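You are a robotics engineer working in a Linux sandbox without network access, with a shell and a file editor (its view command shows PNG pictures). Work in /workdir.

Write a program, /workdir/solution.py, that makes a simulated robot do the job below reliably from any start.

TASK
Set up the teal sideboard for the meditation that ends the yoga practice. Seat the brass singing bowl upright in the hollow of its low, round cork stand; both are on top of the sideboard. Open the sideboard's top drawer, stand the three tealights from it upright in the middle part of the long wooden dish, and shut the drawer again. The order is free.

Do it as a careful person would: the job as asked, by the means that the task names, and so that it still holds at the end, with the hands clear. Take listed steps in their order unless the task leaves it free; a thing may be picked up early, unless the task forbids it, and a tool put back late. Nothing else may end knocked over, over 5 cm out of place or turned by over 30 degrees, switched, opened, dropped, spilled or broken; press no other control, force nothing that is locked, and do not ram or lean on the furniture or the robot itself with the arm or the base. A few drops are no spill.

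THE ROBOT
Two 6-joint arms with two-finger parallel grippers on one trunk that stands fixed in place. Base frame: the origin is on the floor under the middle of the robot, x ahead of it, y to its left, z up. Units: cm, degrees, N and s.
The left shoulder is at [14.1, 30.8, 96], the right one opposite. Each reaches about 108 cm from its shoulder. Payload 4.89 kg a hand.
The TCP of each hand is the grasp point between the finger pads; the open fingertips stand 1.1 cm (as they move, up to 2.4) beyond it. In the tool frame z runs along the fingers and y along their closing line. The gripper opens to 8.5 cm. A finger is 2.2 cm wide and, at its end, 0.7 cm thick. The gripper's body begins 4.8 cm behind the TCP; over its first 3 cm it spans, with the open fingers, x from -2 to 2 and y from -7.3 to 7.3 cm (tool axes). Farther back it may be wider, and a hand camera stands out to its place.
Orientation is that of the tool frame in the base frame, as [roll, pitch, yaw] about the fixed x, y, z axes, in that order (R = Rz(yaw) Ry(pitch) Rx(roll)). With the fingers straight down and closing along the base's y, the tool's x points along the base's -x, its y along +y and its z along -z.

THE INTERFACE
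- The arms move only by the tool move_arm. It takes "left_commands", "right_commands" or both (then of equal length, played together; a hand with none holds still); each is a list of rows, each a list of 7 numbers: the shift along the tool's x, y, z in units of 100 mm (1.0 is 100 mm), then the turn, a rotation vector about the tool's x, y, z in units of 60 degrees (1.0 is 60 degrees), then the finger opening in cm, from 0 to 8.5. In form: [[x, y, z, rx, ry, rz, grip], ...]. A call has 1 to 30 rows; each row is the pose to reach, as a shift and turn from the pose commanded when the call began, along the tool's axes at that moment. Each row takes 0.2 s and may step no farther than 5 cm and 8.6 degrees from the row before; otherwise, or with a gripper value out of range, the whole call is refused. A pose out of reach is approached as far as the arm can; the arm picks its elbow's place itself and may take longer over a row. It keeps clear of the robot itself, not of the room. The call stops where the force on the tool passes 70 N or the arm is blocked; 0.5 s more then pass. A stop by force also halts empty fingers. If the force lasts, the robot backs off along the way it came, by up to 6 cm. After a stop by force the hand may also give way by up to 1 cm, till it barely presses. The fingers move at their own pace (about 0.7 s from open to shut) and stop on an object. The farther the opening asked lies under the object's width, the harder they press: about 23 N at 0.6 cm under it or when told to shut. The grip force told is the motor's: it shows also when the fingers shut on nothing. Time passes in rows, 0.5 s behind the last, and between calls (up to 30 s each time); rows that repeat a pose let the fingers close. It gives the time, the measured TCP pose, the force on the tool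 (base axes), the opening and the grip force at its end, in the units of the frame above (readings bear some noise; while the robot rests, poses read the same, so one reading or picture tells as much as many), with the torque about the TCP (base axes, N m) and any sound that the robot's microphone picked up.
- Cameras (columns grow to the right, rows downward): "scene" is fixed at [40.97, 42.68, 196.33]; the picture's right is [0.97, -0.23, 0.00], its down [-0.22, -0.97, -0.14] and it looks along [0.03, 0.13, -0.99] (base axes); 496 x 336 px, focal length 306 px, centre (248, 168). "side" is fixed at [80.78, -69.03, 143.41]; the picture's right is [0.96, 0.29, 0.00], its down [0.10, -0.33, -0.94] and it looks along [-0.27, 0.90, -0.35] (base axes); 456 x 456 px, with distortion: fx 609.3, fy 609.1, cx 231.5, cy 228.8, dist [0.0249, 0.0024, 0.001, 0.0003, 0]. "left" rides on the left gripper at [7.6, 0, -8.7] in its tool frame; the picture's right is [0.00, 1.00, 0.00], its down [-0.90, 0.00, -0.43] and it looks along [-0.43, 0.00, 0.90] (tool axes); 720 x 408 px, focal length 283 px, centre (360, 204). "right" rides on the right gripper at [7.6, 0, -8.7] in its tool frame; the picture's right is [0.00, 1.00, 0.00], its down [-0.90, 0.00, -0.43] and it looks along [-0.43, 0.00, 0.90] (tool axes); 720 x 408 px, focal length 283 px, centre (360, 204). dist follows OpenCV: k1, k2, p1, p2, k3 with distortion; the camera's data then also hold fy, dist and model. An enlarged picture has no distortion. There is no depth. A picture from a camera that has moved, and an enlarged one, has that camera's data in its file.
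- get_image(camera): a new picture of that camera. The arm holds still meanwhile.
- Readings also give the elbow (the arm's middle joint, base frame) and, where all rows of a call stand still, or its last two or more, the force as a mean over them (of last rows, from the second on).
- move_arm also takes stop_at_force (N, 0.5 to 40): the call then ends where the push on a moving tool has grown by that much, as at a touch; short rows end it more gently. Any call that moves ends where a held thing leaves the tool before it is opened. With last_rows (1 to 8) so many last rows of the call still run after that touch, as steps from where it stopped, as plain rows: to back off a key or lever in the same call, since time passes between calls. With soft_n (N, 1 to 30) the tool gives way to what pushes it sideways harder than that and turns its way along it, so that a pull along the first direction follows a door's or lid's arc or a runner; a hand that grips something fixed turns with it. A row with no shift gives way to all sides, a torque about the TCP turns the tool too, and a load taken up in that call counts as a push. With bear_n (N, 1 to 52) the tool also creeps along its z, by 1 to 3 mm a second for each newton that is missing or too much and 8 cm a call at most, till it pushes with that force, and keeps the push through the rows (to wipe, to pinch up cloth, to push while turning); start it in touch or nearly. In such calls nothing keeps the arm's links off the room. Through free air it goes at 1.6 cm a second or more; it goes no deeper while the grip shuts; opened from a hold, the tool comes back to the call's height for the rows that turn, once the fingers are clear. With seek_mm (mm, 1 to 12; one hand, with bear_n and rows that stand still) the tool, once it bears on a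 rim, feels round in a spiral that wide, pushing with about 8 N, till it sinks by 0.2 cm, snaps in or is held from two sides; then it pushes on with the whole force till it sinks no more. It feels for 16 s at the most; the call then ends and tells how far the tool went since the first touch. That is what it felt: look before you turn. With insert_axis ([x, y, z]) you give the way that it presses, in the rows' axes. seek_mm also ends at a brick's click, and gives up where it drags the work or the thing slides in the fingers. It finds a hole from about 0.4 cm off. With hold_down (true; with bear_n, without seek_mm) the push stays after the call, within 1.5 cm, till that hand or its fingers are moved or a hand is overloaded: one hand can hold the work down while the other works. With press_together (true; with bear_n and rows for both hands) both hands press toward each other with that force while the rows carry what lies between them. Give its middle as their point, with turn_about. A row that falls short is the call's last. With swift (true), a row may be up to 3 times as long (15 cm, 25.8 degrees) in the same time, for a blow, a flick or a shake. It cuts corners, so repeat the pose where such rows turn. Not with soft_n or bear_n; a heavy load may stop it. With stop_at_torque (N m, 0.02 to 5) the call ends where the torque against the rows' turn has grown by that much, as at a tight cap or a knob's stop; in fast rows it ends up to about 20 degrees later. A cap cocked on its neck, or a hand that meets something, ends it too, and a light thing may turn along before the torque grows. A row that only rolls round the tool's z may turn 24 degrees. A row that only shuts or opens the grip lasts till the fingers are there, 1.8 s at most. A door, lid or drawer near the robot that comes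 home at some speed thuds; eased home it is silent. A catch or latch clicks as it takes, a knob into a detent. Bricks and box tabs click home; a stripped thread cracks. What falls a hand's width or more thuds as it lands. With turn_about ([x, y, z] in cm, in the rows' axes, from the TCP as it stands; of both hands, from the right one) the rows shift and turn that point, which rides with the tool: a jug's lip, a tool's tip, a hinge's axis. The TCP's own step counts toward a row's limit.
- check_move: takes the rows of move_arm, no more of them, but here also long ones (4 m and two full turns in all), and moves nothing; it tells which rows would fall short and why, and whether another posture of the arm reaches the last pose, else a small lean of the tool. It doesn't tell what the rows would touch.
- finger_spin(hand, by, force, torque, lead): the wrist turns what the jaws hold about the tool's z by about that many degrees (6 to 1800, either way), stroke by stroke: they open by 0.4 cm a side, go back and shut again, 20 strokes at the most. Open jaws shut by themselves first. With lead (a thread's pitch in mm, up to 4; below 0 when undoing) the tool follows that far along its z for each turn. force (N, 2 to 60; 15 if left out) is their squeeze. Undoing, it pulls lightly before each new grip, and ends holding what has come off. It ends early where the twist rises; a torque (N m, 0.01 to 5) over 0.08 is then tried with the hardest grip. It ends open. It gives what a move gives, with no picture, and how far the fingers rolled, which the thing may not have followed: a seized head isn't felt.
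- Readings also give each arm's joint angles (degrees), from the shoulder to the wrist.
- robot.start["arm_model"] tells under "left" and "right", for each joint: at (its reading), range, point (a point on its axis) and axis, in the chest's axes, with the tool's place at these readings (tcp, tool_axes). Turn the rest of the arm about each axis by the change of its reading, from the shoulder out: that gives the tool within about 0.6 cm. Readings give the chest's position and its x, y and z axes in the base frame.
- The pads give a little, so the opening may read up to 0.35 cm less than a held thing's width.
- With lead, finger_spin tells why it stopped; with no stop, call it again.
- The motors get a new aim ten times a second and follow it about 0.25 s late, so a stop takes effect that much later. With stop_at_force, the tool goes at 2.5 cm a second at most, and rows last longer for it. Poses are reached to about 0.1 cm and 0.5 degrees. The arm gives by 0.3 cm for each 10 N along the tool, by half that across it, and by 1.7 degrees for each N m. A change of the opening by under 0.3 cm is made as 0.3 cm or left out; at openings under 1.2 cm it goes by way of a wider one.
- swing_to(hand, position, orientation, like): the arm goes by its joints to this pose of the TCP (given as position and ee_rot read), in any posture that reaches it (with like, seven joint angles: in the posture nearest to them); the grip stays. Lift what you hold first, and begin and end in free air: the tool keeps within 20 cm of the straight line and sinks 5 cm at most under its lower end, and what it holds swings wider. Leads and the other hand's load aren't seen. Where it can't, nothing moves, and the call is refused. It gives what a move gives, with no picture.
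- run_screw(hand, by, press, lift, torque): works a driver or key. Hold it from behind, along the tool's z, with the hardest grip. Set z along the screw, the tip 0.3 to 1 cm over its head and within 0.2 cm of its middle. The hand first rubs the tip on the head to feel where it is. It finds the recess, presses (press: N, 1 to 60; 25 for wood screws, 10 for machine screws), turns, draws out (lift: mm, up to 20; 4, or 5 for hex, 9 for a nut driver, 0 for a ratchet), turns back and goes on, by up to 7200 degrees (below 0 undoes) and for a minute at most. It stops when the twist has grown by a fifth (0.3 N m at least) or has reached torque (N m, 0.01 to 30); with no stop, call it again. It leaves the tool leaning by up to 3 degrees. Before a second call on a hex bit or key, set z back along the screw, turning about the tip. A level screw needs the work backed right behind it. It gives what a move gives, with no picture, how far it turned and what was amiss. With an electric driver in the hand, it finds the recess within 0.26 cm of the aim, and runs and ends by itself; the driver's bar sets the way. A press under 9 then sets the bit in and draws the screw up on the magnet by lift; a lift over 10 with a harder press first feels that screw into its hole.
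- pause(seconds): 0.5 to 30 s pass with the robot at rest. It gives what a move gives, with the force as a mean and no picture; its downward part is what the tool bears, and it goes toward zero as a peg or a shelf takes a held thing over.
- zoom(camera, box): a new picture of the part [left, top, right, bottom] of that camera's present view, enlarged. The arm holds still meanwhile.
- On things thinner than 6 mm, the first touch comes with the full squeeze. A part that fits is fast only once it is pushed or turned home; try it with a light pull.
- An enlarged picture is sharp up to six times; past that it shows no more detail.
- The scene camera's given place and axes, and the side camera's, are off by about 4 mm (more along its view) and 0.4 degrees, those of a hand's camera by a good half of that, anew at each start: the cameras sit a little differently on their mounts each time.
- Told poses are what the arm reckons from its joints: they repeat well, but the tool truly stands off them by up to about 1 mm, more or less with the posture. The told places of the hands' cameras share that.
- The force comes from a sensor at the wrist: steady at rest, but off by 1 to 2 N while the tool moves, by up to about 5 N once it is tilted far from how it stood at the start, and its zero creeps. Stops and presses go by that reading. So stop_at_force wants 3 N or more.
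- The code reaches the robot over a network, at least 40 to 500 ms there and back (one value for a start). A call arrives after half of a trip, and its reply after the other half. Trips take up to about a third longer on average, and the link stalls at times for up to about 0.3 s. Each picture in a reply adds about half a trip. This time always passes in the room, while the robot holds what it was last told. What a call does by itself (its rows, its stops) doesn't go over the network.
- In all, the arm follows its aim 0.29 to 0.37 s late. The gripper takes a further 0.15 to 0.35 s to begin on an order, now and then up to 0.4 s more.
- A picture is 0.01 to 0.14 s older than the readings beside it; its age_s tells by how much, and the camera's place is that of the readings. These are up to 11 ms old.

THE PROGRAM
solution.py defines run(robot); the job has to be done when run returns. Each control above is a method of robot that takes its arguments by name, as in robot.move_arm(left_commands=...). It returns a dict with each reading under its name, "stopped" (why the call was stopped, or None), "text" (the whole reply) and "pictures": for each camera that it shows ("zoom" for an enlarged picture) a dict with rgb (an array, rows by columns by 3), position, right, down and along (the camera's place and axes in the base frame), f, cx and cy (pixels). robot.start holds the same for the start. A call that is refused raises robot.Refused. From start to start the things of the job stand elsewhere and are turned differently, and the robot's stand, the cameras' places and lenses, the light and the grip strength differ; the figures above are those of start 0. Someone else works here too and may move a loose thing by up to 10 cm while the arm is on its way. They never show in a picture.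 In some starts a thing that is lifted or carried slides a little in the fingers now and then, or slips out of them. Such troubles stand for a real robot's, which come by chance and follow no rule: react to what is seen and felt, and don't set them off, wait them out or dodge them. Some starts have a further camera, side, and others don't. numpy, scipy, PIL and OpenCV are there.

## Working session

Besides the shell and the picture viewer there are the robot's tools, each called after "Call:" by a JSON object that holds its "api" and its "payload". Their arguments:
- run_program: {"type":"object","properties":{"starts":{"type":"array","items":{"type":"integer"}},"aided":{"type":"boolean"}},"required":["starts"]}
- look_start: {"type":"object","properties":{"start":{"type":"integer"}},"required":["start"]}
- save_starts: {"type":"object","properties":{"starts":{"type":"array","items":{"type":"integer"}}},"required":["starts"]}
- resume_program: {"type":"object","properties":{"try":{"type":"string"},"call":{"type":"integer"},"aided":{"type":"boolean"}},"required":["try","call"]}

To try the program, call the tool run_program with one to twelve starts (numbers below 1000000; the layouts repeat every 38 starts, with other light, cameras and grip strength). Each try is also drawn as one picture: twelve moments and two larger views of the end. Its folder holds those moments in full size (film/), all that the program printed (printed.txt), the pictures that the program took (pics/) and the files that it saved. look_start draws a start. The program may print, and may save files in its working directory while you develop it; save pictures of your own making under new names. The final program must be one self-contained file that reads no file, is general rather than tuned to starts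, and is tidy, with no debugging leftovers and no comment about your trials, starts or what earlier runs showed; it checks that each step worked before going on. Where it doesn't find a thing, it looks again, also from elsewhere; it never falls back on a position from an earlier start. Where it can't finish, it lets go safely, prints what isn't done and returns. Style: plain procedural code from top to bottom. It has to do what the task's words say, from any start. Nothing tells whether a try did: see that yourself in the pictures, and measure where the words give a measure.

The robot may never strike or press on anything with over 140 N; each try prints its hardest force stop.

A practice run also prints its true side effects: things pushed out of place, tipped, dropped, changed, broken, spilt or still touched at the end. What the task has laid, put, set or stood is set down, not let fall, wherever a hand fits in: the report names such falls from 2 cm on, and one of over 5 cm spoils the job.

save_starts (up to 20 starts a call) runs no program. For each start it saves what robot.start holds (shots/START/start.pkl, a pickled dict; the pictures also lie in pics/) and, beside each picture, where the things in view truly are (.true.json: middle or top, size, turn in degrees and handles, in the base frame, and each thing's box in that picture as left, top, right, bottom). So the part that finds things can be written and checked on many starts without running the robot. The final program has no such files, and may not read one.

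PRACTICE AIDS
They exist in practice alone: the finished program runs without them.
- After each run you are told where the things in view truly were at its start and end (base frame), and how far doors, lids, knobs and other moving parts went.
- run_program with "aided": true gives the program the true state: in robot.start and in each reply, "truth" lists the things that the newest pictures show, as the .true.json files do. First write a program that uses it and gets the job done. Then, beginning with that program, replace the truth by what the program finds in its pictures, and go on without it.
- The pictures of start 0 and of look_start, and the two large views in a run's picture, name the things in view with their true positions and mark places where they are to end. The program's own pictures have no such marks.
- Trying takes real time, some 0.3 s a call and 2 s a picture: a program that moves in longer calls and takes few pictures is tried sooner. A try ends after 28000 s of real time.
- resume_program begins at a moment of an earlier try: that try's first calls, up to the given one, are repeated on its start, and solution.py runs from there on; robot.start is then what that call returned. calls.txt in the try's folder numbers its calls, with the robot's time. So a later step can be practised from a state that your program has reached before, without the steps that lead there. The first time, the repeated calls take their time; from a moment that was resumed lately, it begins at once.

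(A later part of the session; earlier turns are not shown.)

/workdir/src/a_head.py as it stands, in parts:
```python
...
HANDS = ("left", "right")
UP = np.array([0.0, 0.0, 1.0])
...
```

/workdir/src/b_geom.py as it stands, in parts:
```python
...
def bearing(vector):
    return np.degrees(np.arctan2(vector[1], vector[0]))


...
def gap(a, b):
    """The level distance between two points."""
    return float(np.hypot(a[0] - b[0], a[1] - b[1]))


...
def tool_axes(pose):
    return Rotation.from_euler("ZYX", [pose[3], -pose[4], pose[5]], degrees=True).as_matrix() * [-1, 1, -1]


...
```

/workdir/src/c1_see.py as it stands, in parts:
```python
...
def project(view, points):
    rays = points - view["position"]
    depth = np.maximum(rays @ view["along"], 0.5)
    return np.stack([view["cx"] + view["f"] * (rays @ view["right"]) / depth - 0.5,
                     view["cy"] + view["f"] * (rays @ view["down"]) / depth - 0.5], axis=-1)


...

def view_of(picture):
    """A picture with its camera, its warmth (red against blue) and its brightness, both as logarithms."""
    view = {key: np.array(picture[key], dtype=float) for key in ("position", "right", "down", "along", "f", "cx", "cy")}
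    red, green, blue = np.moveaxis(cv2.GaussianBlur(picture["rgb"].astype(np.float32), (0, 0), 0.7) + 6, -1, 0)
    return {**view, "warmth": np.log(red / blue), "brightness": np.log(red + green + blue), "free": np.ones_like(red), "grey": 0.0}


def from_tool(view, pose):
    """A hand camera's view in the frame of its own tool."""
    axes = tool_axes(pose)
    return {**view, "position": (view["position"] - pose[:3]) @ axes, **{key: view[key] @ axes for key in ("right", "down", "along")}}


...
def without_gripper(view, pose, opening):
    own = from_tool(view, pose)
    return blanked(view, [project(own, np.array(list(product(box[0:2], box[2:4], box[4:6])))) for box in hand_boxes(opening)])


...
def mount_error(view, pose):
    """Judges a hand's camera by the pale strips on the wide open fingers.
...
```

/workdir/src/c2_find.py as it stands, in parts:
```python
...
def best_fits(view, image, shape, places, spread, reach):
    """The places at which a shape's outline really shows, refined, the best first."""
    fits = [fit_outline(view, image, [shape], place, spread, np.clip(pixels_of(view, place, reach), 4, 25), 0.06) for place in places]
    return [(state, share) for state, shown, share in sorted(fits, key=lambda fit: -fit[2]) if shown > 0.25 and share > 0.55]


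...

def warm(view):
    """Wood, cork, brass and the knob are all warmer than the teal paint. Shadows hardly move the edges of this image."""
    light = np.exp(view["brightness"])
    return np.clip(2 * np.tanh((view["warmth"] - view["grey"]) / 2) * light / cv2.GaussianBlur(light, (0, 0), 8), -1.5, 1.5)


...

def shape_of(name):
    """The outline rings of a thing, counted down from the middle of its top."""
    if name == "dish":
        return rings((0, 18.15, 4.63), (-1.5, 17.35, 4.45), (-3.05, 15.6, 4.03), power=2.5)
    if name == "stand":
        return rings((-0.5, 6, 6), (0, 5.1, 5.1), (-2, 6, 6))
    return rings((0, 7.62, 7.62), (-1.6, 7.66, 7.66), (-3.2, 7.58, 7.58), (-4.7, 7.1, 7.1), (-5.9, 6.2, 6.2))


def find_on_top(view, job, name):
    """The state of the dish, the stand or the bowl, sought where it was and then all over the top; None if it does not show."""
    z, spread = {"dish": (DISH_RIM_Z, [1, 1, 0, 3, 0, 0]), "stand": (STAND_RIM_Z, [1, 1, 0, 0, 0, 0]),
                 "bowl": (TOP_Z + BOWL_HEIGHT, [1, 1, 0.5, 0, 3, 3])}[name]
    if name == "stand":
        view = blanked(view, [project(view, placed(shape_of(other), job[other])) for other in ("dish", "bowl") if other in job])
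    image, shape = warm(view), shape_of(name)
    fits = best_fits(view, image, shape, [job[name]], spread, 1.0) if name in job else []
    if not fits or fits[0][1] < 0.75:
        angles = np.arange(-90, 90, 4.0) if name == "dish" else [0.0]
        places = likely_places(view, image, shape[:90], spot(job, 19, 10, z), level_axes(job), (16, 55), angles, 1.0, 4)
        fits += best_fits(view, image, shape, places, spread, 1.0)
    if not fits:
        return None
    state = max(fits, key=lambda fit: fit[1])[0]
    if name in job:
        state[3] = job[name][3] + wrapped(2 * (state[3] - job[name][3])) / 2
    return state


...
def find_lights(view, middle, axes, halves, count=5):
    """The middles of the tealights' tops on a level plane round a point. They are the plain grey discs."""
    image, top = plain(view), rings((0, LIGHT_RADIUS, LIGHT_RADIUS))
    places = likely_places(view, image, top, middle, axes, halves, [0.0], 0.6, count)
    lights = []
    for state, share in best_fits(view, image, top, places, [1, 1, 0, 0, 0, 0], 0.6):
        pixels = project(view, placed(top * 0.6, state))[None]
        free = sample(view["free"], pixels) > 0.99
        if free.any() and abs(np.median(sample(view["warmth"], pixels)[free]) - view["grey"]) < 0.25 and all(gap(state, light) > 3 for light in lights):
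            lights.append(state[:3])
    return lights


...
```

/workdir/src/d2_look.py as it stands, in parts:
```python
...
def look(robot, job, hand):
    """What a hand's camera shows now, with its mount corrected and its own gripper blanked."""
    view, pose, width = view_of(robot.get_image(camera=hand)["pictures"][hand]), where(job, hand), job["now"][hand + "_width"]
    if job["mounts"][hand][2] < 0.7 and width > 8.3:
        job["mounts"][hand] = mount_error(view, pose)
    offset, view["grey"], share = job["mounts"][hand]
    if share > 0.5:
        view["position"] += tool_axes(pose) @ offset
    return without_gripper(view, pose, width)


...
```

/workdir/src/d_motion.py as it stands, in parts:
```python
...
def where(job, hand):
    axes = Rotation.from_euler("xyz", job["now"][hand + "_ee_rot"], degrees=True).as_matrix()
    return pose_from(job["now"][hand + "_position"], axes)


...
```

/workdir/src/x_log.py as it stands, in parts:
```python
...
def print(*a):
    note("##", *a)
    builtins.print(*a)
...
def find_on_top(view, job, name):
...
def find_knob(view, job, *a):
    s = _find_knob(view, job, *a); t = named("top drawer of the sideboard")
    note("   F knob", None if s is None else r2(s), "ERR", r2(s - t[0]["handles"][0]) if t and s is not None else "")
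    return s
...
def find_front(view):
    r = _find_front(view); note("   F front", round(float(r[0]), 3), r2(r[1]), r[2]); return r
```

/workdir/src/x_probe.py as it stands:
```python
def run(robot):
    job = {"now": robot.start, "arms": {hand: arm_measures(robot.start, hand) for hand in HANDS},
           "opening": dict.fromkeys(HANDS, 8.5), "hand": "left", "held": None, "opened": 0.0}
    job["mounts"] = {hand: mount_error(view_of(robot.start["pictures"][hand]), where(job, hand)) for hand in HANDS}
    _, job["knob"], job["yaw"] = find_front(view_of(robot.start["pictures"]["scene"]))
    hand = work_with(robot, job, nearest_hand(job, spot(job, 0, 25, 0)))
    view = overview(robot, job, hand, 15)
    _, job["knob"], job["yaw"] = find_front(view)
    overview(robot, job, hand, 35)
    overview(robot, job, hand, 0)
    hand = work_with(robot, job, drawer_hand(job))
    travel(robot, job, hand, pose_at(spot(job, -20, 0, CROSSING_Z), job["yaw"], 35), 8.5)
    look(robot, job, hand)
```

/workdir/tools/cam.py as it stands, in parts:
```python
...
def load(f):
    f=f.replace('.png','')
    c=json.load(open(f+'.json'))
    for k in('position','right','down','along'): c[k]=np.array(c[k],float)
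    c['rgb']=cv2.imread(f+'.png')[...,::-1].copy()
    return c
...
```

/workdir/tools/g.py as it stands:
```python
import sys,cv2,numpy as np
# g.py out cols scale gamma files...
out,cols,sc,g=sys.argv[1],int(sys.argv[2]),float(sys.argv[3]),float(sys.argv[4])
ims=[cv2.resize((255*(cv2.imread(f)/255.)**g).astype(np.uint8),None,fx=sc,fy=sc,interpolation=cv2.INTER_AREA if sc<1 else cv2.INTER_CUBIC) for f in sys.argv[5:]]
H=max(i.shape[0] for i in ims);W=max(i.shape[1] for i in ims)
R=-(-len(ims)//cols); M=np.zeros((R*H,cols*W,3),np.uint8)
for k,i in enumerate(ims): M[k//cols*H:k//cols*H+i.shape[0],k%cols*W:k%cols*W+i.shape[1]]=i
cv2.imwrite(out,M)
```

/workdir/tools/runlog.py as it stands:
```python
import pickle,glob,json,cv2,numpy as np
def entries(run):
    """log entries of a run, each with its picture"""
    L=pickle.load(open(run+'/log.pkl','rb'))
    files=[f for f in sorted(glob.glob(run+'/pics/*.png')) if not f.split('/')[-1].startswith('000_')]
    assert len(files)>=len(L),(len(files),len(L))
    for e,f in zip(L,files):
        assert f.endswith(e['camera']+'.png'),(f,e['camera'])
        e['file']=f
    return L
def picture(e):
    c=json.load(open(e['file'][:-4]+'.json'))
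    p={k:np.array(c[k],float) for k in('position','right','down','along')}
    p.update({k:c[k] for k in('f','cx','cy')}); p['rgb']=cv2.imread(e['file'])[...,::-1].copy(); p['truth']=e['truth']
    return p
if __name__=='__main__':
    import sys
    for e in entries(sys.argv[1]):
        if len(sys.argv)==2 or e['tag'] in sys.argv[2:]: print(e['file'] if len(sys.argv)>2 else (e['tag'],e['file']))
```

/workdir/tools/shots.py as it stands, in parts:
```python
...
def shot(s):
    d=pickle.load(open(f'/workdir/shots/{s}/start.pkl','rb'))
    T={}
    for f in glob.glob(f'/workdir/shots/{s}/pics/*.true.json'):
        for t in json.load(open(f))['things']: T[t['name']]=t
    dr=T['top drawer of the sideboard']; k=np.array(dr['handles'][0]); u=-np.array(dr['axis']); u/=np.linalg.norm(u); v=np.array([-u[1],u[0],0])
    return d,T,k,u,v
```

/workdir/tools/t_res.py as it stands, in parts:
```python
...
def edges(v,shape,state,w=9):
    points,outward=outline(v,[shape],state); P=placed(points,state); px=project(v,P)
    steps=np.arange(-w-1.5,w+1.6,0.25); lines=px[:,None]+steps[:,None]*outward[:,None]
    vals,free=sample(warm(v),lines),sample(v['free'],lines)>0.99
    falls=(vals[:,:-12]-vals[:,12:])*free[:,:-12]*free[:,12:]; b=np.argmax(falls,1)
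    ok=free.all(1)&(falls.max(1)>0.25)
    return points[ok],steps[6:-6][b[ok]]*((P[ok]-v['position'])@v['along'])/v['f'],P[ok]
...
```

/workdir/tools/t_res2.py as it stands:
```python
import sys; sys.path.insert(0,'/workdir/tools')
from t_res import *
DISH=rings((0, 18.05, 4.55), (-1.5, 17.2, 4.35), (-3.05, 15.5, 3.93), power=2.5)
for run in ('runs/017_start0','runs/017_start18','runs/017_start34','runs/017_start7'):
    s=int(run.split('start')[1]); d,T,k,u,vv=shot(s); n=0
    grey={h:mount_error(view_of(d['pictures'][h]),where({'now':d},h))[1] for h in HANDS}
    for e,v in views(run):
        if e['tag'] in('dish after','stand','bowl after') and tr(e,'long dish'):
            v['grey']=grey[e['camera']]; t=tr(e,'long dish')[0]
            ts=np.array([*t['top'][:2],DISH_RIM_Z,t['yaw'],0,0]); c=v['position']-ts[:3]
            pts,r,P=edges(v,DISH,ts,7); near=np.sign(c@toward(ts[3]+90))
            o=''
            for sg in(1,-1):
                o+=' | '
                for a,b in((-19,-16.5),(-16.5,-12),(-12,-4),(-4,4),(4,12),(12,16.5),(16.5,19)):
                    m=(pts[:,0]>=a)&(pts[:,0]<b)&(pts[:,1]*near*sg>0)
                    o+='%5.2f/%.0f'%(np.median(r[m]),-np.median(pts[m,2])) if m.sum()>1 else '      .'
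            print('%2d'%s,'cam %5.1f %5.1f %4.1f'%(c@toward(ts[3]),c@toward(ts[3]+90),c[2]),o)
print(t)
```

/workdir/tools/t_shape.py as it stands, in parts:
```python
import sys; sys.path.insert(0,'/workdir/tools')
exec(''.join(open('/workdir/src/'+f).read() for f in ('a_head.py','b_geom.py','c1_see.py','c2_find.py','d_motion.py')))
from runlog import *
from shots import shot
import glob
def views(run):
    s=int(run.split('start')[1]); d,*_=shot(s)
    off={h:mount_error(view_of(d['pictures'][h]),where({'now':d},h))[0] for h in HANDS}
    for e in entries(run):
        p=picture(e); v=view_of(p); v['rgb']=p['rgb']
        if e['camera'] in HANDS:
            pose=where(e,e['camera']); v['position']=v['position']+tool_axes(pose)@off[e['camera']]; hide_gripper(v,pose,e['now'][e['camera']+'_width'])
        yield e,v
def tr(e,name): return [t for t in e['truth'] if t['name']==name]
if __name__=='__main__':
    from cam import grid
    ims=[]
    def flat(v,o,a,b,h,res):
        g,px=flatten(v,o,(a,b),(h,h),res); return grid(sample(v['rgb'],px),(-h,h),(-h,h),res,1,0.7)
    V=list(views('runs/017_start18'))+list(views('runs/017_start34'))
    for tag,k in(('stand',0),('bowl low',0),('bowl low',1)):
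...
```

Call:
{"api": "run_program", "payload": {"starts": [0,13,18,21,27,35,62,75], "aided": true}}

```text
start 0: the program ran to its end; ended at 24 s after 9 calls; force stops 0; side effects: none; picture: runs/020_start0/film.png
truly, at the start (base frame, cm): singing bowl middle [44.5, 81.3, 94.7], turned -45.0 degrees; bowl ring top [67.7, 75.8, 91.3], turned 18.0 degrees; top drawer of the sideboard middle [69.3, 48.2, 78.3], slid to 0.0 (shut 0.0, open 24.0); long dish top [62.0, 55.7, 91.3], turned -45.0 degrees; long wooden dish middle [62.0, 55.7, 93.0], turned -45.0 degrees
truly, at the end (base frame, cm): singing bowl middle [44.5, 81.3, 94.7], turned -45.0 degrees; bowl ring top [67.7, 75.8, 91.3], turned 18.0 degrees; top drawer of the sideboard middle [69.3, 48.2, 78.3], slid to 0.0 (shut 0.0, open 24.0); long dish top [62.0, 55.7, 91.3], turned -45.0 degrees; lace runner middle [65.1, 40.7, 90.5], its own corners [[23.6, 75.9, 90.6], [99.7, -0.7, 90.6], [106.0, 4.9, 90.6], [29.9, 81.5, 90.6]], 100% lying open; long wooden dish middle [62.0, 55.7, 93.0], turned -45.0 degrees; candle glass middle [81.6, 40.3, 98.0], turned -45.0 degrees; pale blue candle middle [81.6, 40.3, 96.6], turned -45.0 degrees; round white shell middle [86.1, 29.9, 99.9], turned -120.0 degrees; small wooden plinth middle [86.0, 30.7, 93.6], turned -55.0 degrees
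truly, parts that move: top drawer of the sideboard slides from 0 (shut) to 240 (open) mm: 0 at the start, 0 to 0 on the way, 0 at the end

start 13: the program ran to its end; ended at 24 s after 9 calls; force stops 0; side effects: none; picture: runs/020_start13/film.png
truly, at the start (base frame, cm): singing bowl middle [89.0, 20.7, 94.7], turned 165.0 degrees; bowl ring top [89.8, 1.1, 91.3], turned -10.0 degrees; top drawer of the sideboard middle [73.1, -20.0, 78.3], slid to 0.0 (shut 0.0, open 24.0); long dish top [69.7, -6.4, 91.4], turned -86.0 degrees; lace runner middle [64.8, -22.3, 90.5], its own corners [[60.4, 32.0, 90.6], [59.9, -76.0, 90.6], [68.4, -76.5, 90.6], [68.8, 31.5, 90.6]], 100% lying open; round white shell middle [72.0, -44.8, 99.9], turned -165.0 degrees; candle glass middle [76.2, -34.2, 98.0], turned -90.0 degrees; pale blue candle middle [76.2, -34.2, 96.6], turned -90.0 degrees; small wooden plinth middle [72.5, -44.2, 93.6], turned -100.0 degrees; long wooden dish middle [69.7, -6.4, 93.1], turned -86.0 degrees; ink flower tile middle [76.6, 39.5, 98.7], turned -122.0 degrees
truly, at the end (base frame, cm): singing bowl middle [89.0, 20.7, 94.7], turned 165.0 degrees; bowl ring top [89.8, 1.1, 91.3], turned -10.0 degrees; top drawer of the sideboard middle [73.1, -20.0, 78.3], slid to 0.0 (shut 0.0, open 24.0); long dish top [69.7, -6.4, 91.4], turned -86.0 degrees; lace runner middle [64.8, -22.3, 90.5], its own corners [[60.4, 32.0, 90.6], [59.9, -76.0, 90.6], [68.4, -76.5, 90.6], [68.8, 31.5, 90.6]], 100% lying open; long wooden dish middle [69.7, -6.4, 93.1], turned -86.0 degrees; white conch shell middle [72.7, -65.3, 96.8], turned -145.0 degrees; candle glass middle [76.2, -34.2, 98.0], turned -90.0 degrees; pale blue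 candle middle [76.2, -34.2, 96.6], turned -90.0 degrees; round white shell middle [72.0, -44.8, 99.9], turned -165.0 degrees; small wooden plinth middle [72.5, -44.2, 93.6], turned -100.0 degrees; sailboat picture in the dark frame middle [88.5, -52.0, 107.8], turned -97.0 degrees
truly, parts that move: top drawer of the sideboard slides from 0 (shut) to 240 (open) mm: 0 at the start, 0 to 0 on the way, 0 at the end

start 18: the program ran to its end; ended at 23 s after 9 calls; force stops 0; side effects: none; picture: runs/020_start18/film.png
truly, at the start (base frame, cm): singing bowl middle [92.4, 24.9, 94.7], turned -174.0 degrees; bowl ring top [98.3, 7.4, 91.3], turned -176.0 degrees; top drawer of the sideboard middle [83.1, -15.0, 78.3], slid to 0.0 (shut 0.0, open 24.0); long dish top [85.0, -7.6, 91.4], turned -1.0 degrees
truly, at the end (base frame, cm): singing bowl middle [92.4, 24.9, 94.7], turned -174.0 degrees; bowl ring top [98.3, 7.4, 91.3], turned -176.0 degrees; top drawer of the sideboard middle [83.1, -15.0, 78.3], slid to 0.0 (shut 0.0, open 24.0); long dish top [85.0, -7.6, 91.4], turned -1.0 degrees; lace runner middle [74.8, -17.3, 90.5], its own corners [[70.4, 36.9, 90.6], [69.9, -71.0, 90.6], [78.4, -71.5, 90.6], [78.8, 36.5, 90.6]], 100% lying open; long wooden dish middle [85.0, -7.6, 93.1], turned -1.0 degrees; candle glass middle [86.2, -29.2, 98.0], turned -90.0 degrees; pale blue candle middle [86.2, -29.2, 96.6], turned -90.0 degrees; round white shell middle [82.0, -39.8, 99.9], turned -165.0 degrees; small wooden plinth middle [82.5, -39.2, 93.6], turned -100.0 degrees
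truly, parts that move: top drawer of the sideboard slides from 0 (shut) to 240 (open) mm: 0 at the start, 0 to 0 on the way, 0 at the end

start 21: the program ran to its end; ended at 22 s after 9 calls; force stops 0; side effects: none; picture: runs/020_start21/film.png
truly, at the start (base frame, cm): singing bowl middle [89.8, 27.8, 94.7], turned -175.0 degrees; bowl ring top [95.3, 4.0, 91.3], turned -34.0 degrees; top drawer of the sideboard middle [78.1, -15.0, 78.3], slid to 0.0 (shut 0.0, open 24.0); long dish top [76.6, -0.5, 91.3], turned 90.0 degrees; long wooden dish middle [76.6, -0.5, 93.0], turned 90.0 degrees; ink flower tile middle [81.6, 44.5, 98.7], turned -122.0 degrees
truly, at the end (base frame, cm): singing bowl middle [89.8, 27.8, 94.7], turned -175.0 degrees; bowl ring top [95.3, 4.0, 91.3], turned -34.0 degrees; top drawer of the sideboard middle [78.1, -15.0, 78.3], slid to 0.0 (shut 0.0, open 24.0); long dish top [76.6, -0.5, 91.3], turned 90.0 degrees; lace runner middle [69.8, -17.3, 90.5], its own corners [[65.4, 37.0, 90.6], [64.9, -71.0, 90.6], [73.4, -71.5, 90.6], [73.8, 36.5, 90.6]], 100% lying open; long wooden dish middle [76.6, -0.5, 93.0], turned 90.0 degrees; candle glass middle [81.2, -29.2, 98.0], turned -90.0 degrees; pale blue candle middle [81.2, -29.2, 96.6], turned -90.0 degrees; round white shell middle [77.0, -39.8, 99.9], turned -165.0 degrees; white conch shell middle [77.7, -60.3, 96.8], turned -145.0 degrees; small wooden plinth middle [77.5, -39.2, 93.6], turned -100.0 degrees
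truly, parts that move: top drawer of the sideboard slides from 0 (shut) to 240 (open) mm: 0 at the start, 0 to 0 on the way, 0 at the end

start 27: the program ran to its end; ended at 24 s after 9 calls; force stops 0; side effects: none; picture: runs/020_start27/film.png
truly, at the start (base frame, cm): singing bowl middle [94.0, 24.1, 94.7], turned -15.0 degrees; bowl ring top [95.2, 7.3, 91.3], turned -178.0 degrees; top drawer of the sideboard middle [78.1, -15.0, 78.3], slid to 0.0 (shut 0.0, open 24.0); long dish top [78.2, -4.5, 91.3], turned -90.0 degrees; round white shell middle [77.0, -39.8, 99.9], turned -165.0 degrees; lace runner middle [69.8, -17.3, 90.5], its own corners [[65.4, 37.0, 90.6], [64.9, -71.0, 90.6], [73.4, -71.5, 90.6], [73.8, 36.5, 90.6]], 100% lying open; candle glass middle [81.2, -29.2, 98.0], turned -90.0 degrees; pale blue candle middle [81.2, -29.2, 96.6], turned -90.0 degrees; small wooden plinth middle [77.5, -39.2, 93.6], turned -100.0 degrees
truly, at the end (base frame, cm): singing bowl middle [94.0, 24.1, 94.7], turned -15.0 degrees; bowl ring top [95.2, 7.3, 91.3], turned -178.0 degrees; top drawer of the sideboard middle [78.1, -15.0, 78.3], slid to 0.0 (shut 0.0, open 24.0); long dish top [78.2, -4.5, 91.3], turned -90.0 degrees; lace runner middle [69.8, -17.3, 90.5], its own corners [[65.4, 37.0, 90.6], [64.9, -71.0, 90.6], [73.4, -71.5, 90.6], [73.8, 36.5, 90.6]], 100% lying open; long wooden dish middle [78.2, -4.5, 93.0], turned -90.0 degrees; candle glass middle [81.2, -29.2, 98.0], turned -90.0 degrees; pale blue candle middle [81.2, -29.2, 96.6], turned -90.0 degrees; round white shell middle [77.0, -39.8, 99.9], turned -165.0 degrees; small wooden plinth middle [77.5, -39.2, 93.6], turned -100.0 degrees; white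 conch shell middle [77.7, -60.3, 96.8], turned -145.0 degrees
truly, parts that move: top drawer of the sideboard slides from 0 (shut) to 240 (open) mm: 0 at the start, 0 to 0 on the way, 0 at the end

start 35: the program ran to its end; ended at 22 s after 9 calls; force stops 0; side effects: none; picture: runs/020_start35/film.png
truly, at the start (base frame, cm): singing bowl middle [84.0, 31.0, 94.7], turned -90.0 degrees; bowl ring top [91.4, 15.4, 91.3], turned 90.0 degrees; top drawer of the sideboard middle [78.1, -10.0, 78.3], slid to 0.0 (shut 0.0, open 24.0); long dish top [81.0, -1.3, 91.3], turned -11.0 degrees; lace runner middle [69.8, -12.3, 90.5], its own corners [[65.4, 42.0, 90.6], [64.9, -66.0, 90.6], [73.4, -66.5, 90.6], [73.8, 41.5, 90.6]], 100% lying open; round white shell middle [77.0, -34.8, 99.9], turned -165.0 degrees; ink flower tile middle [81.6, 49.5, 98.7], turned -122.0 degrees
truly, at the end (base frame, cm): singing bowl middle [84.0, 31.0, 94.7], turned -90.0 degrees; bowl ring top [91.4, 15.4, 91.3], turned 90.0 degrees; top drawer of the sideboard middle [78.1, -10.0, 78.3], slid to 0.0 (shut 0.0, open 24.0); long dish top [81.0, -1.3, 91.3], turned -11.0 degrees; lace runner middle [69.8, -12.3, 90.5], its own corners [[65.4, 42.0, 90.6], [64.9, -66.0, 90.6], [73.4, -66.5, 90.6], [73.8, 41.5, 90.6]], 100% lying open; long wooden dish middle [81.0, -1.3, 93.1], turned -11.0 degrees; candle glass middle [81.2, -24.2, 98.0], turned -90.0 degrees; pale blue candle middle [81.2, -24.2, 96.6], turned -90.0 degrees; round white shell middle [77.0, -34.8, 99.9], turned -165.0 degrees; small wooden plinth middle [77.5, -34.2, 93.6], turned -100.0 degrees; white conch shell middle [77.7, -55.3, 96.8], turned -145.0 degrees
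truly, parts that move: top drawer of the sideboard slides from 0 (shut) to 240 (open) mm: 0 at the start, 0 to 0 on the way, 0 at the end

start 62: the program ran to its end; ended at 23 s after 9 calls; force stops 0; side effects: none; picture: runs/020_start62/film.png
truly, at the start (base frame, cm): singing bowl middle [89.9, 27.5, 94.7], turned -111.0 degrees; bowl ring top [87.3, 2.8, 91.3], turned -58.0 degrees; top drawer of the sideboard middle [73.1, -10.0, 78.3], slid to 0.0 (shut 0.0, open 24.0); long dish top [73.2, 0.5, 91.3], turned -90.0 degrees; lace runner middle [64.8, -12.3, 90.5], its own corners [[60.4, 41.9, 90.6], [59.9, -66.0, 90.6], [68.4, -66.5, 90.6], [68.8, 41.5, 90.6]], 100% lying open; round white shell middle [72.0, -34.8, 99.9], turned -165.0 degrees; candle glass middle [76.2, -24.2, 98.0], turned -90.0 degrees; pale blue candle middle [76.2, -24.2, 96.6], turned -90.0 degrees; small wooden plinth middle [72.5, -34.2, 93.6], turned -100.0 degrees; long wooden dish middle [73.2, 0.5, 93.0], turned -90.0 degrees; sailboat picture in the dark frame middle [88.5, -42.0, 107.8], turned -97.0 degrees; ink flower tile middle [76.6, 49.5, 98.7], turned -122.0 degrees
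truly, at the end (base frame, cm): singing bowl middle [89.9, 27.5, 94.7], turned -111.0 degrees; bowl ring top [87.3, 2.8, 91.3], turned -58.0 degrees; top drawer of the sideboard middle [73.1, -10.0, 78.3], slid to 0.0 (shut 0.0, open 24.0); long dish top [73.2, 0.5, 91.3], turned -90.0 degrees; lace runner middle [64.8, -12.3, 90.5], its own corners [[60.4, 41.9, 90.6], [59.9, -66.0, 90.6], [68.4, -66.5, 90.6], [68.8, 41.5, 90.6]], 100% lying open; long wooden dish middle [73.2, 0.5, 93.0], turned -90.0 degrees; white conch shell middle [72.7, -55.3, 96.8], turned -145.0 degrees; candle glass middle [76.2, -24.2, 98.0], turned -90.0 degrees; pale blue candle middle [76.2, -24.2, 96.6], turned -90.0 degrees; round white shell middle [72.0, -34.8, 99.9], turned -165.0 degrees; small wooden plinth middle [72.5, -34.2, 93.6], turned -100.0 degrees
truly, parts that move: top drawer of the sideboard slides from 0 (shut) to 240 (open) mm: 0 at the start, 0 to 0 on the way, 0 at the end

start 75: the program ran to its end; ended at 22 s after 9 calls; force stops 0; side effects: none; picture: runs/020_start75/film.png
truly, at the start (base frame, cm): singing bowl middle [93.2, 26.0, 94.7], turned -177.0 degrees; bowl ring top [94.0, 7.2, 91.3], turned -70.0 degrees; top drawer of the sideboard middle [78.1, -10.0, 78.3], slid to 0.0 (shut 0.0, open 24.0); long dish top [78.2, 0.5, 91.3], turned -90.0 degrees; round white shell middle [77.0, -34.8, 99.9], turned -165.0 degrees; lace runner middle [69.8, -12.3, 90.5], its own corners [[65.4, 41.9, 90.6], [64.9, -66.0, 90.6], [73.4, -66.5, 90.6], [73.8, 41.5, 90.6]], 100% lying open; small wooden plinth middle [77.5, -34.2, 93.6], turned -100.0 degrees; candle glass middle [81.2, -24.2, 98.0], turned -90.0 degrees; pale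 blue candle middle [81.2, -24.2, 96.6], turned -90.0 degrees
truly, at the end (base frame, cm): singing bowl middle [93.2, 26.0, 94.7], turned -177.0 degrees; bowl ring top [94.0, 7.2, 91.3], turned -70.0 degrees; top drawer of the sideboard middle [78.1, -10.0, 78.3], slid to 0.0 (shut 0.0, open 24.0); long dish top [78.2, 0.5, 91.3], turned -90.0 degrees; lace runner middle [69.8, -12.3, 90.5], its own corners [[65.4, 41.9, 90.6], [64.9, -66.0, 90.6], [73.4, -66.5, 90.6], [73.8, 41.5, 90.6]], 100% lying open; long wooden dish middle [78.2, 0.5, 93.0], turned -90.0 degrees; candle glass middle [81.2, -24.2, 98.0], turned -90.0 degrees; pale blue candle middle [81.2, -24.2, 96.6], turned -90.0 degrees; round white shell middle [77.0, -34.8, 99.9], turned -165.0 degrees; small wooden plinth middle [77.5, -34.2, 93.6], turned -100.0 degrees; white conch shell middle [77.7, -55.3, 96.8], turned -145.0 degrees
truly, parts that move: top drawer of the sideboard slides from 0 (shut) to 240 (open) mm: 0 at the start, 0 to 0 on the way, 0 at the end
```

```bash
cd /workdir; python3 - <<'E'
s=open('tools/t_shape.py').read()
s=s[:s.index('def views')]+'''def views(run):
    cam=lambda h:(lambda c:{**c,'rgb':cv2.imread(run+'/pics/000_%s.png'%h)[...,::-1].copy()})(json.load(open(run+'/pics/000_%s.json'%h)))
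    E=entries(run)
    if 'mounts' in E[0]['job']: M=E[0]['job']['mounts']
    else:
        d,*_=shot(int(run.split('start')[1])); M={h:mount_error(view_of(d['pictures'][h]),where({'now':d},h)) for h in HANDS}
    for e in E:
        p=picture(e); v=view_of(p); v['rgb']=p['rgb']
        if e['camera'] in HANDS:
            pose=where(e,e['camera']); v['grey']=M[e['camera']][1]; v['position']=v['position']+tool_axes(pose)@M[e['camera']][0]; v=without_gripper(v,pose,e['now'][e['camera']+'_width'])
        yield e,v
def tr(e,name): return [t for t in e['truth'] if t['name']==name]
def true_frame(run):
    d,T,k,u,v=shot(int(run.split('start')[1])%38); return dict(knob=k,yaw=bearing(u)),u,v
'''
open('tools/t_shape.py','w').write(s)
E
cat > tools/t_over.py <<'E'
import sys; sys.path.insert(0,'/workdir/tools')
from t_shape import *
import time
_bf=best_fits
SH=[]
def best_fits(*a):
    r=_bf(*a); SH.append([round(float(s),2) for _,s in r]); return r
def one(run):
    J,u,vv=true_frame(run); k=J['knob']; out=[]
    for e,v in views(run):
        t0=time.time(); SH.clear()
        if e['tag'].startswith('overview'):
            sc,kn,yaw=find_front(v); job=dict(knob=kn,yaw=yaw); o='sc %.2f %4.1f %4.1f %2.0f'%(sc,(kn-k)@u,(kn-k)@vv,yaw-J['yaw'])
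            for n,nm in(('dish','long dish'),('bowl','singing bowl'),('stand','bowl ring')):
                st=find_on_top(v,job,n); t=tr(e,nm)
                if st is not None: job[n]=st
                o+=' %s %s'%(n[0],'NONE' if st is None else '%.1f'%gap(st,t[0]['centre' if n=='bowl' else 'top']) if t else '?')+str(SH[-1]).replace(' ','')
                if n=='bowl' and st is not None: o+='z%.1f t%.0f'%(st[2],np.hypot(*st[4:]))
        else:
            r=find_knob(v,J,k+u*1.5+vv*6,(25,5)); o='knob '+('NONE' if r is None else str((r-k).round(2)))+str(SH)
        out.append(o)
    return run[9:]+'\n  '+'\n  '.join(out)
if __name__=='__main__':
    from multiprocessing import Pool
    cv2.setNumThreads(1)
    for r in Pool(2).map(one,sys.argv[1:]): print(r)
E
grep -h "F front" runs/020_*/trace.txt | tr '\n' ';'; echo; OMP_NUM_THREADS=1 python3 tools/t_over.py runs/020_*;  python3 tools/g.py view/m.png 3 0.7 0.8 $(for s in 0 18 35 62 75 13; do python3 tools/runlog.py runs/020_start$s overview/run | head -1; done)
```

```text
   F front 0.041 [58.8, 38.94, 80.0] 45.0;   F front 0.055 [61.2, 36.54, 80.0] 45.0;   F front 0.075 [58.86, -21.2, 80.0] 1.0;   F front 0.081 [58.9, -21.1, 80.0] 0.0;   F front 0.12 [69.3, -15.5, 80.0] 0.0;   F front 0.082 [69.3, -15.5, 80.0] 0.0;   F front 0.09 [64.5, -14.7, 80.0] 0.0;   F front 0.125 [64.5, -15.5, 80.0] 0.0;   F front 0.101 [64.5, 4.5, 80.0] 0.0;   F front 0.124 [64.46, -15.6, 80.0] 1.0;   F front 0.129 [64.5, -10.7, 80.0] 0.0;   F front 0.068 [63.7, -10.7, 80.0] 0.0;   F front 0.03 [58.02, 37.9, 80.0] 2.0;   F front 0.13 [58.19, -10.5, 80.0] -2.0;   F front 0.019 [66.64, -12.21, 80.0] 7.0;   F front 0.116 [63.7, -10.7, 80.0] 0.0;multiprocessing.pool.RemoteTraceback: 
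"""
Traceback (most recent call last):
  File "/workdir/tools/t_over.py", line 17, in one
    o+=' %s %s'%(n[0],'NONE' if st is None else '%.1f'%gap(st,t[0]['centre' if n=='bowl' else 'top']) if t else '?')+str(SH[-1]).replace(' ','')
                                                                                                                         ~~^^^^
IndexError: list index out of range
"""

The above exception was the direct cause of the following exception:

Traceback (most recent call last):
  File "/workdir/tools/t_over.py", line 26, in <module>
    for r in Pool(2).map(one,sys.argv[1:]): print(r)
             ~~~~~~~~~~~^^^^^^^^^^^^^^^^^^
IndexError: list index out of range
```

View /workdir/view/m.png

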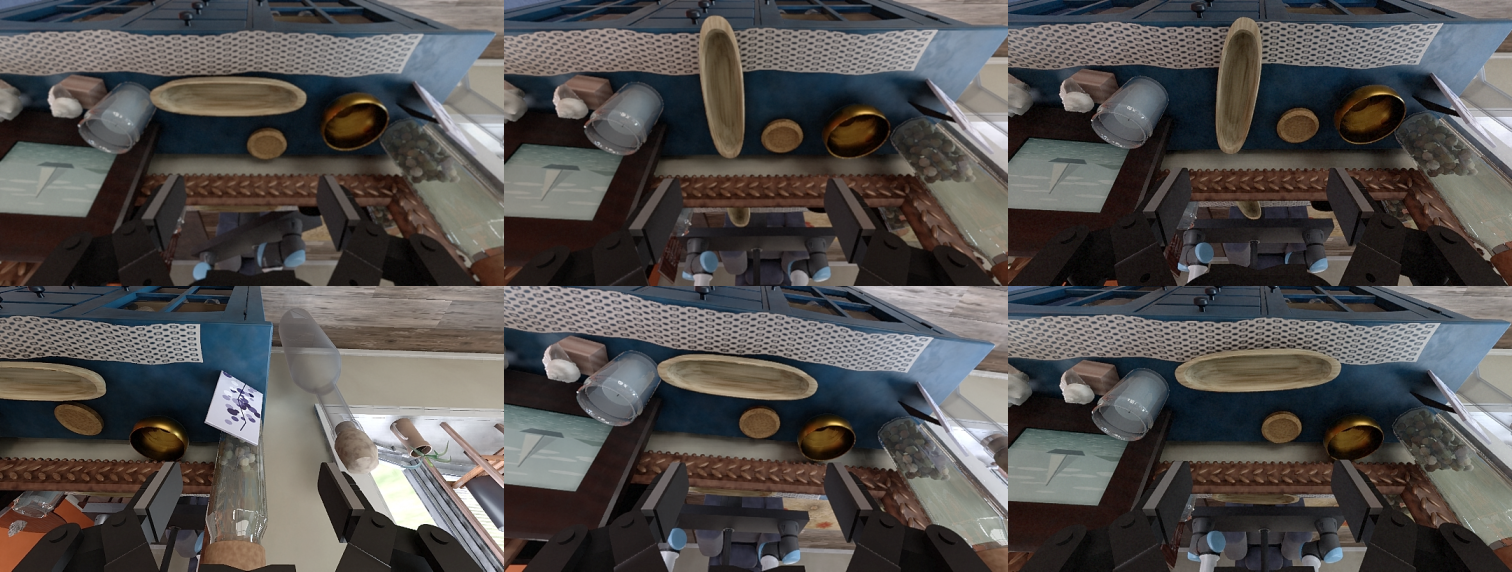

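```bash
cd /workdir; sed -i 's/^def one(run):/import t_shape; t_shape.best_fits=best_fits\ndef one(run):/' tools/t_over.py;  OMP_NUM_THREADS=1 python3 tools/t_over.py runs/020_*
```

```text
start0
  sc 0.05 -0.0 -2.4  0 d 0.3[1.0,0.94,0.78] b 0.6[1.0,0.69]z98.8 t2 s 0.3[1.0]
  sc 0.04 -0.0 -1.3  0 d 0.3[0.99,0.98,0.79,0.57] b 0.2[1.0,0.61]z98.9 t1 s 0.2[1.0]
  sc 0.05 -0.0 -10.4  0 d 0.2[0.9,0.9,0.82] b 0.7[1.0,0.58]z99.0 t3 s 0.5[1.0,0.98]
  knob [0.1  0.06 0.  ][[0.93]]
start13
  sc 0.08 -0.3 -1.1  0 d 0.2[1.0,1.0,0.59] b 0.1[0.99,0.7,0.63]z99.2 t2 s 0.4[1.0,0.57]
  sc 0.07 -0.3 -1.0 -1 d 0.3[1.0,1.0,0.95] b 0.3[0.95,0.68]z99.3 t3 s 0.6[1.0,0.56]
  sc 0.05 -0.3 -0.4  1 d 0.2[1.0,1.0] b 4.1[0.77,0.74]z97.9 t9 s 0.3[1.0]
  knob [ 0.03 -0.13  0.  ][[0.83, 0.62]]
start18
  sc 0.08  0.1 -0.5  0 d 0.2[0.99,0.99,0.97,0.87] b 0.6[1.0,0.64,0.61]z98.8 t1 s 0.5[1.0]
  sc 0.07  0.1 -0.5  0 d 0.3[0.82,0.78,0.56] b 0.6[1.0,0.76,0.72,0.66]z99.0 t2 s 0.7[1.0]
  sc 0.04  0.1  9.0  1 d 0.4[1.0,1.0,1.0,1.0] b 0.5[1.0,0.72,0.65]z99.0 t2 s 0.6[1.0,0.63]
  knob [ 0.17 -0.19  0.  ][[0.72]]
start21
  sc 0.12  0.3 -0.5  0 d 0.4[1.0,1.0,0.95] b 0.9[1.0,0.79,0.7]z98.7 t1 s 0.9[1.0,0.58]
  sc 0.12  0.3 -0.5  0 d 0.4[0.96,0.95,0.93] b 0.8[1.0,0.8,0.67]z98.9 t1 s 1.1[1.0]
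  sc 0.07  0.3 -0.6  1 d 0.2[1.0,1.0,0.64] b 1.5[0.63,0.57]z98.8 t5 s 0.7[1.0]
  knob [ 0.34 -0.04  0.  ][[0.78]]
start27
  sc 0.12  0.3 -0.6  1 d 0.3[1.0,1.0,0.99] b 0.1[0.93,0.58]z99.2 t3 s 0.1[1.0]
  sc 0.12  0.3 -0.6  1 d 0.3[1.0,0.99,0.99] b 0.1[0.92,0.6]z99.2 t3 s 0.1[1.0]
  sc 0.10  0.3  0.3  0 d 0.2[1.0,1.0,1.0] b 0.1[0.7,0.68,0.62]z97.3 t2 s 0.2[1.0,0.65]
  knob [-0.15 -0.05  0.  ][[0.84]]
start35
  sc 0.07 -0.5 -0.7  0 d 0.4[1.0,1.0,1.0,0.57] b 0.3[1.0,0.66]z98.5 t1 s 0.3[1.0]
  sc 0.07 -0.5 -0.7  0 d 0.3[0.97,0.56] b 0.1[1.0,0.62]z98.5 t1 s 0.3[1.0]
  sc 0.04 -0.5 -9.6  1 d 0.5[1.0,1.0,1.0,0.57] b 0.6[0.98,0.63,0.56]z98.4 t2 s 0.5[1.0,0.6]
  knob [-0.42 -0.01  0.  ][[0.82]]
start62
  sc 0.13 -1.0 -0.5 -2 d 0.9[1.0,0.98,0.91] b 0.4[0.68,0.66,0.61,0.59]z97.8 t5 s 0.4[0.99]
  sc 0.14  0.5 -0.8  1 d 0.3[1.0,1.0,1.0] b 0.4[0.78,0.7,0.66]z99.2 t2 s 0.5[0.97]
  sc 0.15 -0.3  0.1  0 d 0.1[1.0,1.0,1.0] b 2.4[0.72,0.65,0.56]z98.0 t12 s 0.7[0.93]
  knob [0.09 0.1  0.  ][[0.81, 0.57]]
start75
  sc 0.12 -0.5 -0.7  0 d 0.3[1.0] b 0.4[1.0,0.72,0.7]z98.8 t3 s 0.4[1.0]
  sc 0.13 -0.5 -0.6 -1 d 0.4[1.0,0.99] b 0.3[1.0,0.58]z98.8 t2 s 0.3[0.99]
  sc 0.12 -0.5  0.1  0 d 0.3[1.0,1.0,1.0] b 1.9[0.72]z98.0 t13 s 0.2[1.0]
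  knob [-0.24 -0.11  0.  ][[0.83]]
```

```bash
cd /workdir; python3 - <<'E'
s=open('src/c1_see.py').read()
old=s[s.index('def view_of'):s.index('def from_tool')]
new='''def view_of(picture):
    """A picture with its camera, its warmth (red against blue), yellowness (green against blue) and brightness, as logarithms."""
    view = {key: np.array(picture[key], dtype=float) for key in ("position", "right", "down", "along", "f", "cx", "cy")}
    red, green, blue = np.moveaxis(cv2.GaussianBlur(picture["rgb"].astype(np.float32), (0, 0), 0.7) + 6, -1, 0)
    return {**view, "warmth": np.log(red / blue), "yellowness": np.log(green / blue), "brightness": np.log(red + green + blue),
            "free": np.ones_like(red)}


'''
s=s.replace(old,new); open('src/c1_see.py','w').write(s)
s=open('src/c2_find.py').read()
old=s[s.index('def warm(view):'):s.index('def shape_of')]
new='''def tint(view, hue):
    """A hue weighted by the light on it, so that shadows hardly move its edges. Wood, cork, brass and the knob stand out from the teal paint."""
    light = np.exp(view["brightness"])
    return np.clip(2 * np.tanh(view[hue] / 2) * light / cv2.GaussianBlur(light, (0, 0), 8), -1.5, 1.5)


def plain(view):
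    """The tops of the tealights are greyer and brighter than the wood round them."""
    return 0.4 * view["brightness"] - np.minimum(np.abs(view["warmth"]), 0.8)


'''
s=s.replace(old,new)
s=s.replace('image, shape = warm(view), shape_of(name)','image, shape = tint(view, "yellowness" if name == "bowl" else "warmth"), shape_of(name)')
s=s.replace('warm(view)','tint(view, "warmth")').replace('[free]) - view["grey"]) < 0.25','[free])) < 0.25')
s=s.replace("4, 25), 0.06)","4, 25), CONTRAST)")
open('src/c2_find.py','w').write(s)
s=open('src/d2_look.py').read()
s=s.replace('''    offset, view["grey"], share = job["mounts"][hand]
    if share > 0.5:
        view["position"] += tool_axes(pose) @ offset
''','''    offset, grey, share = job["mounts"][hand]
    if share > 0.5:
        view["position"] += tool_axes(pose) @ offset
        view["warmth"] -= grey
        view["yellowness"] -= grey / 2
''')
open('src/d2_look.py','w').write(s)
s=open('tools/t_shape.py').read()
s=s.replace("v['grey']=M[e['camera']][1];","v['warmth']-=M[e['camera']][1]; v['yellowness']-=M[e['camera']][1]/2;")
s=s.replace("from runlog","import os; CONTRAST=float(os.environ.get('C',0.15))\nfrom runlog")
open('tools/t_shape.py','w').write(s)
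E
sed -i "s/ v\['grey'\]=grey\[e\['camera'\]\];//" tools/t_hand.py tools/t_res.py tools/t_res2.py
for c in 0.12 0.22; do C=$c OMP_NUM_THREADS=1 python3 tools/t_over.py runs/020_start{13,18,21,27,62,75} | cut -c1-2,23-; done
```

```text
st
   d 0.2[1.0,1.0,1.0] b 0.2[0.91]z99.1 t2 s 0.4[1.0]
   d 0.3[1.0,1.0,0.98] b 0.5[0.76,0.73]z99.0 t2 s 0.6[1.0]
   d 0.2[1.0,1.0,1.0] b NONE[] s 0.3[1.0,0.73,0.67,0.57]
  .  ][[0.8]]
st
   d 0.3[0.93,0.93,0.92,0.85] b 0.8[1.0]z98.6 t1 s 0.5[1.0]
   d 0.3[0.58] b 0.9[0.99,0.8]z98.7 t1 s 0.7[1.0]
   d 0.4[1.0,1.0,1.0,1.0] b NONE[] s 0.6[1.0,0.64,0.6]
  .  ][[0.71]]
st
   d 0.4[0.99,0.99,0.98] b 0.9[1.0,0.85]z98.7 t0 s 0.9[1.0]
   d 0.4[0.98,0.95,0.93] b 0.9[0.97,0.88]z98.8 t1 s 1.1[1.0]
   d 0.2[0.99,0.99] b 0.9[0.98]z98.6 t1 s 0.7[1.0]
  .  ][[0.76]]
st
   d 0.3[1.0,1.0,1.0] b 0.2[0.69,0.66]z99.0 t3 s 0.1[1.0]
   d 0.3[1.0,0.99,0.99] b 0.1[0.64,0.6]z99.1 t2 s 0.1[1.0]
   d 0.2[1.0,1.0,1.0] b 0.9[0.85]z98.5 t1 s 0.2[1.0,1.0]
  .  ][[0.73]]
st
   d 0.9[1.0,1.0,0.91] b 0.4[0.66]z99.0 t3 s 0.4[0.99,0.56]
   d 0.3[1.0,1.0,1.0] b NONE[] s 0.5[0.97,0.68,0.61]
   d 0.1[1.0,1.0,1.0] b 0.6[0.73]z99.1 t1 s 0.7[0.93]
  ][[0.77]]
st
   d 0.3[1.0] b 0.7[0.94]z98.5 t2 s 0.4[1.0]
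   d 0.4[1.0,0.99] b 0.5[0.86,0.79]z98.6 t2 s 0.3[0.99]
   d 0.3[1.0,1.0,1.0] b 0.9[0.97]z98.4 t1 s 0.2[1.0]
  .  ][[0.81]]
st
   d 0.3[0.69,0.67,0.65] b 0.3[0.7]z99.1 t2 s 0.4[1.0]
   d 0.5[0.67,0.64,0.64] b 1.7[0.65,0.63]z99.5 t13 s 0.6[1.0]
   d 0.3[0.66,0.66,0.66] b 0.4[0.59]z98.7 t2 s 0.3[1.0]
  .  ][[0.66]]
st
   d 0.3[0.76,0.75,0.73,0.61] b 0.8[0.98]z98.6 t1 s 0.5[1.0]
   d NONE[] b 0.9[0.97,0.8]z98.7 t1 s 0.7[1.0]
   d 0.5[0.76,0.75,0.74] b 0.7[0.94]z98.8 t1 s 0.6[1.0]
  .  ][[0.72]]
st
   d 0.5[0.62,0.59,0.58] b 0.9[0.89,0.82]z98.6 t0 s 0.9[1.0,1.0]
   d 0.7[0.6,0.6,0.57] b 0.9[0.96,0.87]z98.8 t1 s 1.1[1.0,1.0]
   d 0.3[0.63,0.61] b 1.0[0.81]z98.5 t1 s 0.7[1.0,1.0]
  .  ][[0.69]]
st
   d 0.3[1.0,1.0,1.0] b 0.2[0.58]z99.0 t3 s 0.1[1.0]
   d 0.3[1.0,0.99,0.99] b NONE[] s 0.1[1.0,0.65]
   d 0.2[1.0,1.0,1.0] b 0.8[0.61]z98.6 t1 s 0.2[1.0,1.0]
  .  ][[0.69]]
st
   d 0.9[0.97,0.95,0.94] b NONE[] s 0.4[0.98,0.86,0.59]
   d 0.3[1.0,1.0,1.0] b NONE[] s 0.5[0.97,0.64,0.59]
   d 0.1[1.0,1.0,1.0] b NONE[] s 0.7[0.92,0.61,0.61,0.56]
  ][[0.72]]
st
   d 0.3[1.0] b 0.8[0.89]z98.5 t2 s 0.4[1.0]
   d 0.4[1.0,0.99] b 0.5[0.76,0.71]z98.6 t1 s 0.3[0.99]
   d 0.3[1.0,1.0,1.0] b 0.9[0.79]z98.4 t2 s 0.2[1.0]
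  .  ][[0.72]]
```

```bash
cd /workdir; cat > tools/t_b.py <<'E'
import sys; sys.path.insert(0,'/workdir/tools')
from t_shape import *
rows=[]
for run,i in(('runs/020_start62',1),('runs/020_start13',2),('runs/020_start27',0),('runs/020_start18',2)):
    e,v=list(views(run))[i]; c=project(v,np.array(tr(e,'singing bowl')[0]['centre'])+2*UP).astype(int)
    cut=lambda im:cv2.resize(im[c[1]-55:c[1]+55,max(c[0]-65,0):max(c[0]-65,0)+130],(364,308),interpolation=cv2.INTER_CUBIC)
    g=lambda im:cv2.cvtColor(np.clip((im+0.8)*110,0,255).astype(np.uint8),cv2.COLOR_GRAY2BGR)
    rows.append(np.hstack([cut((255*(v['rgb']/255.)**0.6).astype(np.uint8)[...,::-1]),cut(g(tint(v,'warmth'))),cut(g(tint(v,'yellowness'))),cut(g(v['warmth']))]))
cv2.imwrite('view/m.png',np.vstack(rows))
E
python3 tools/t_b.py
```

```text
(no output)
```

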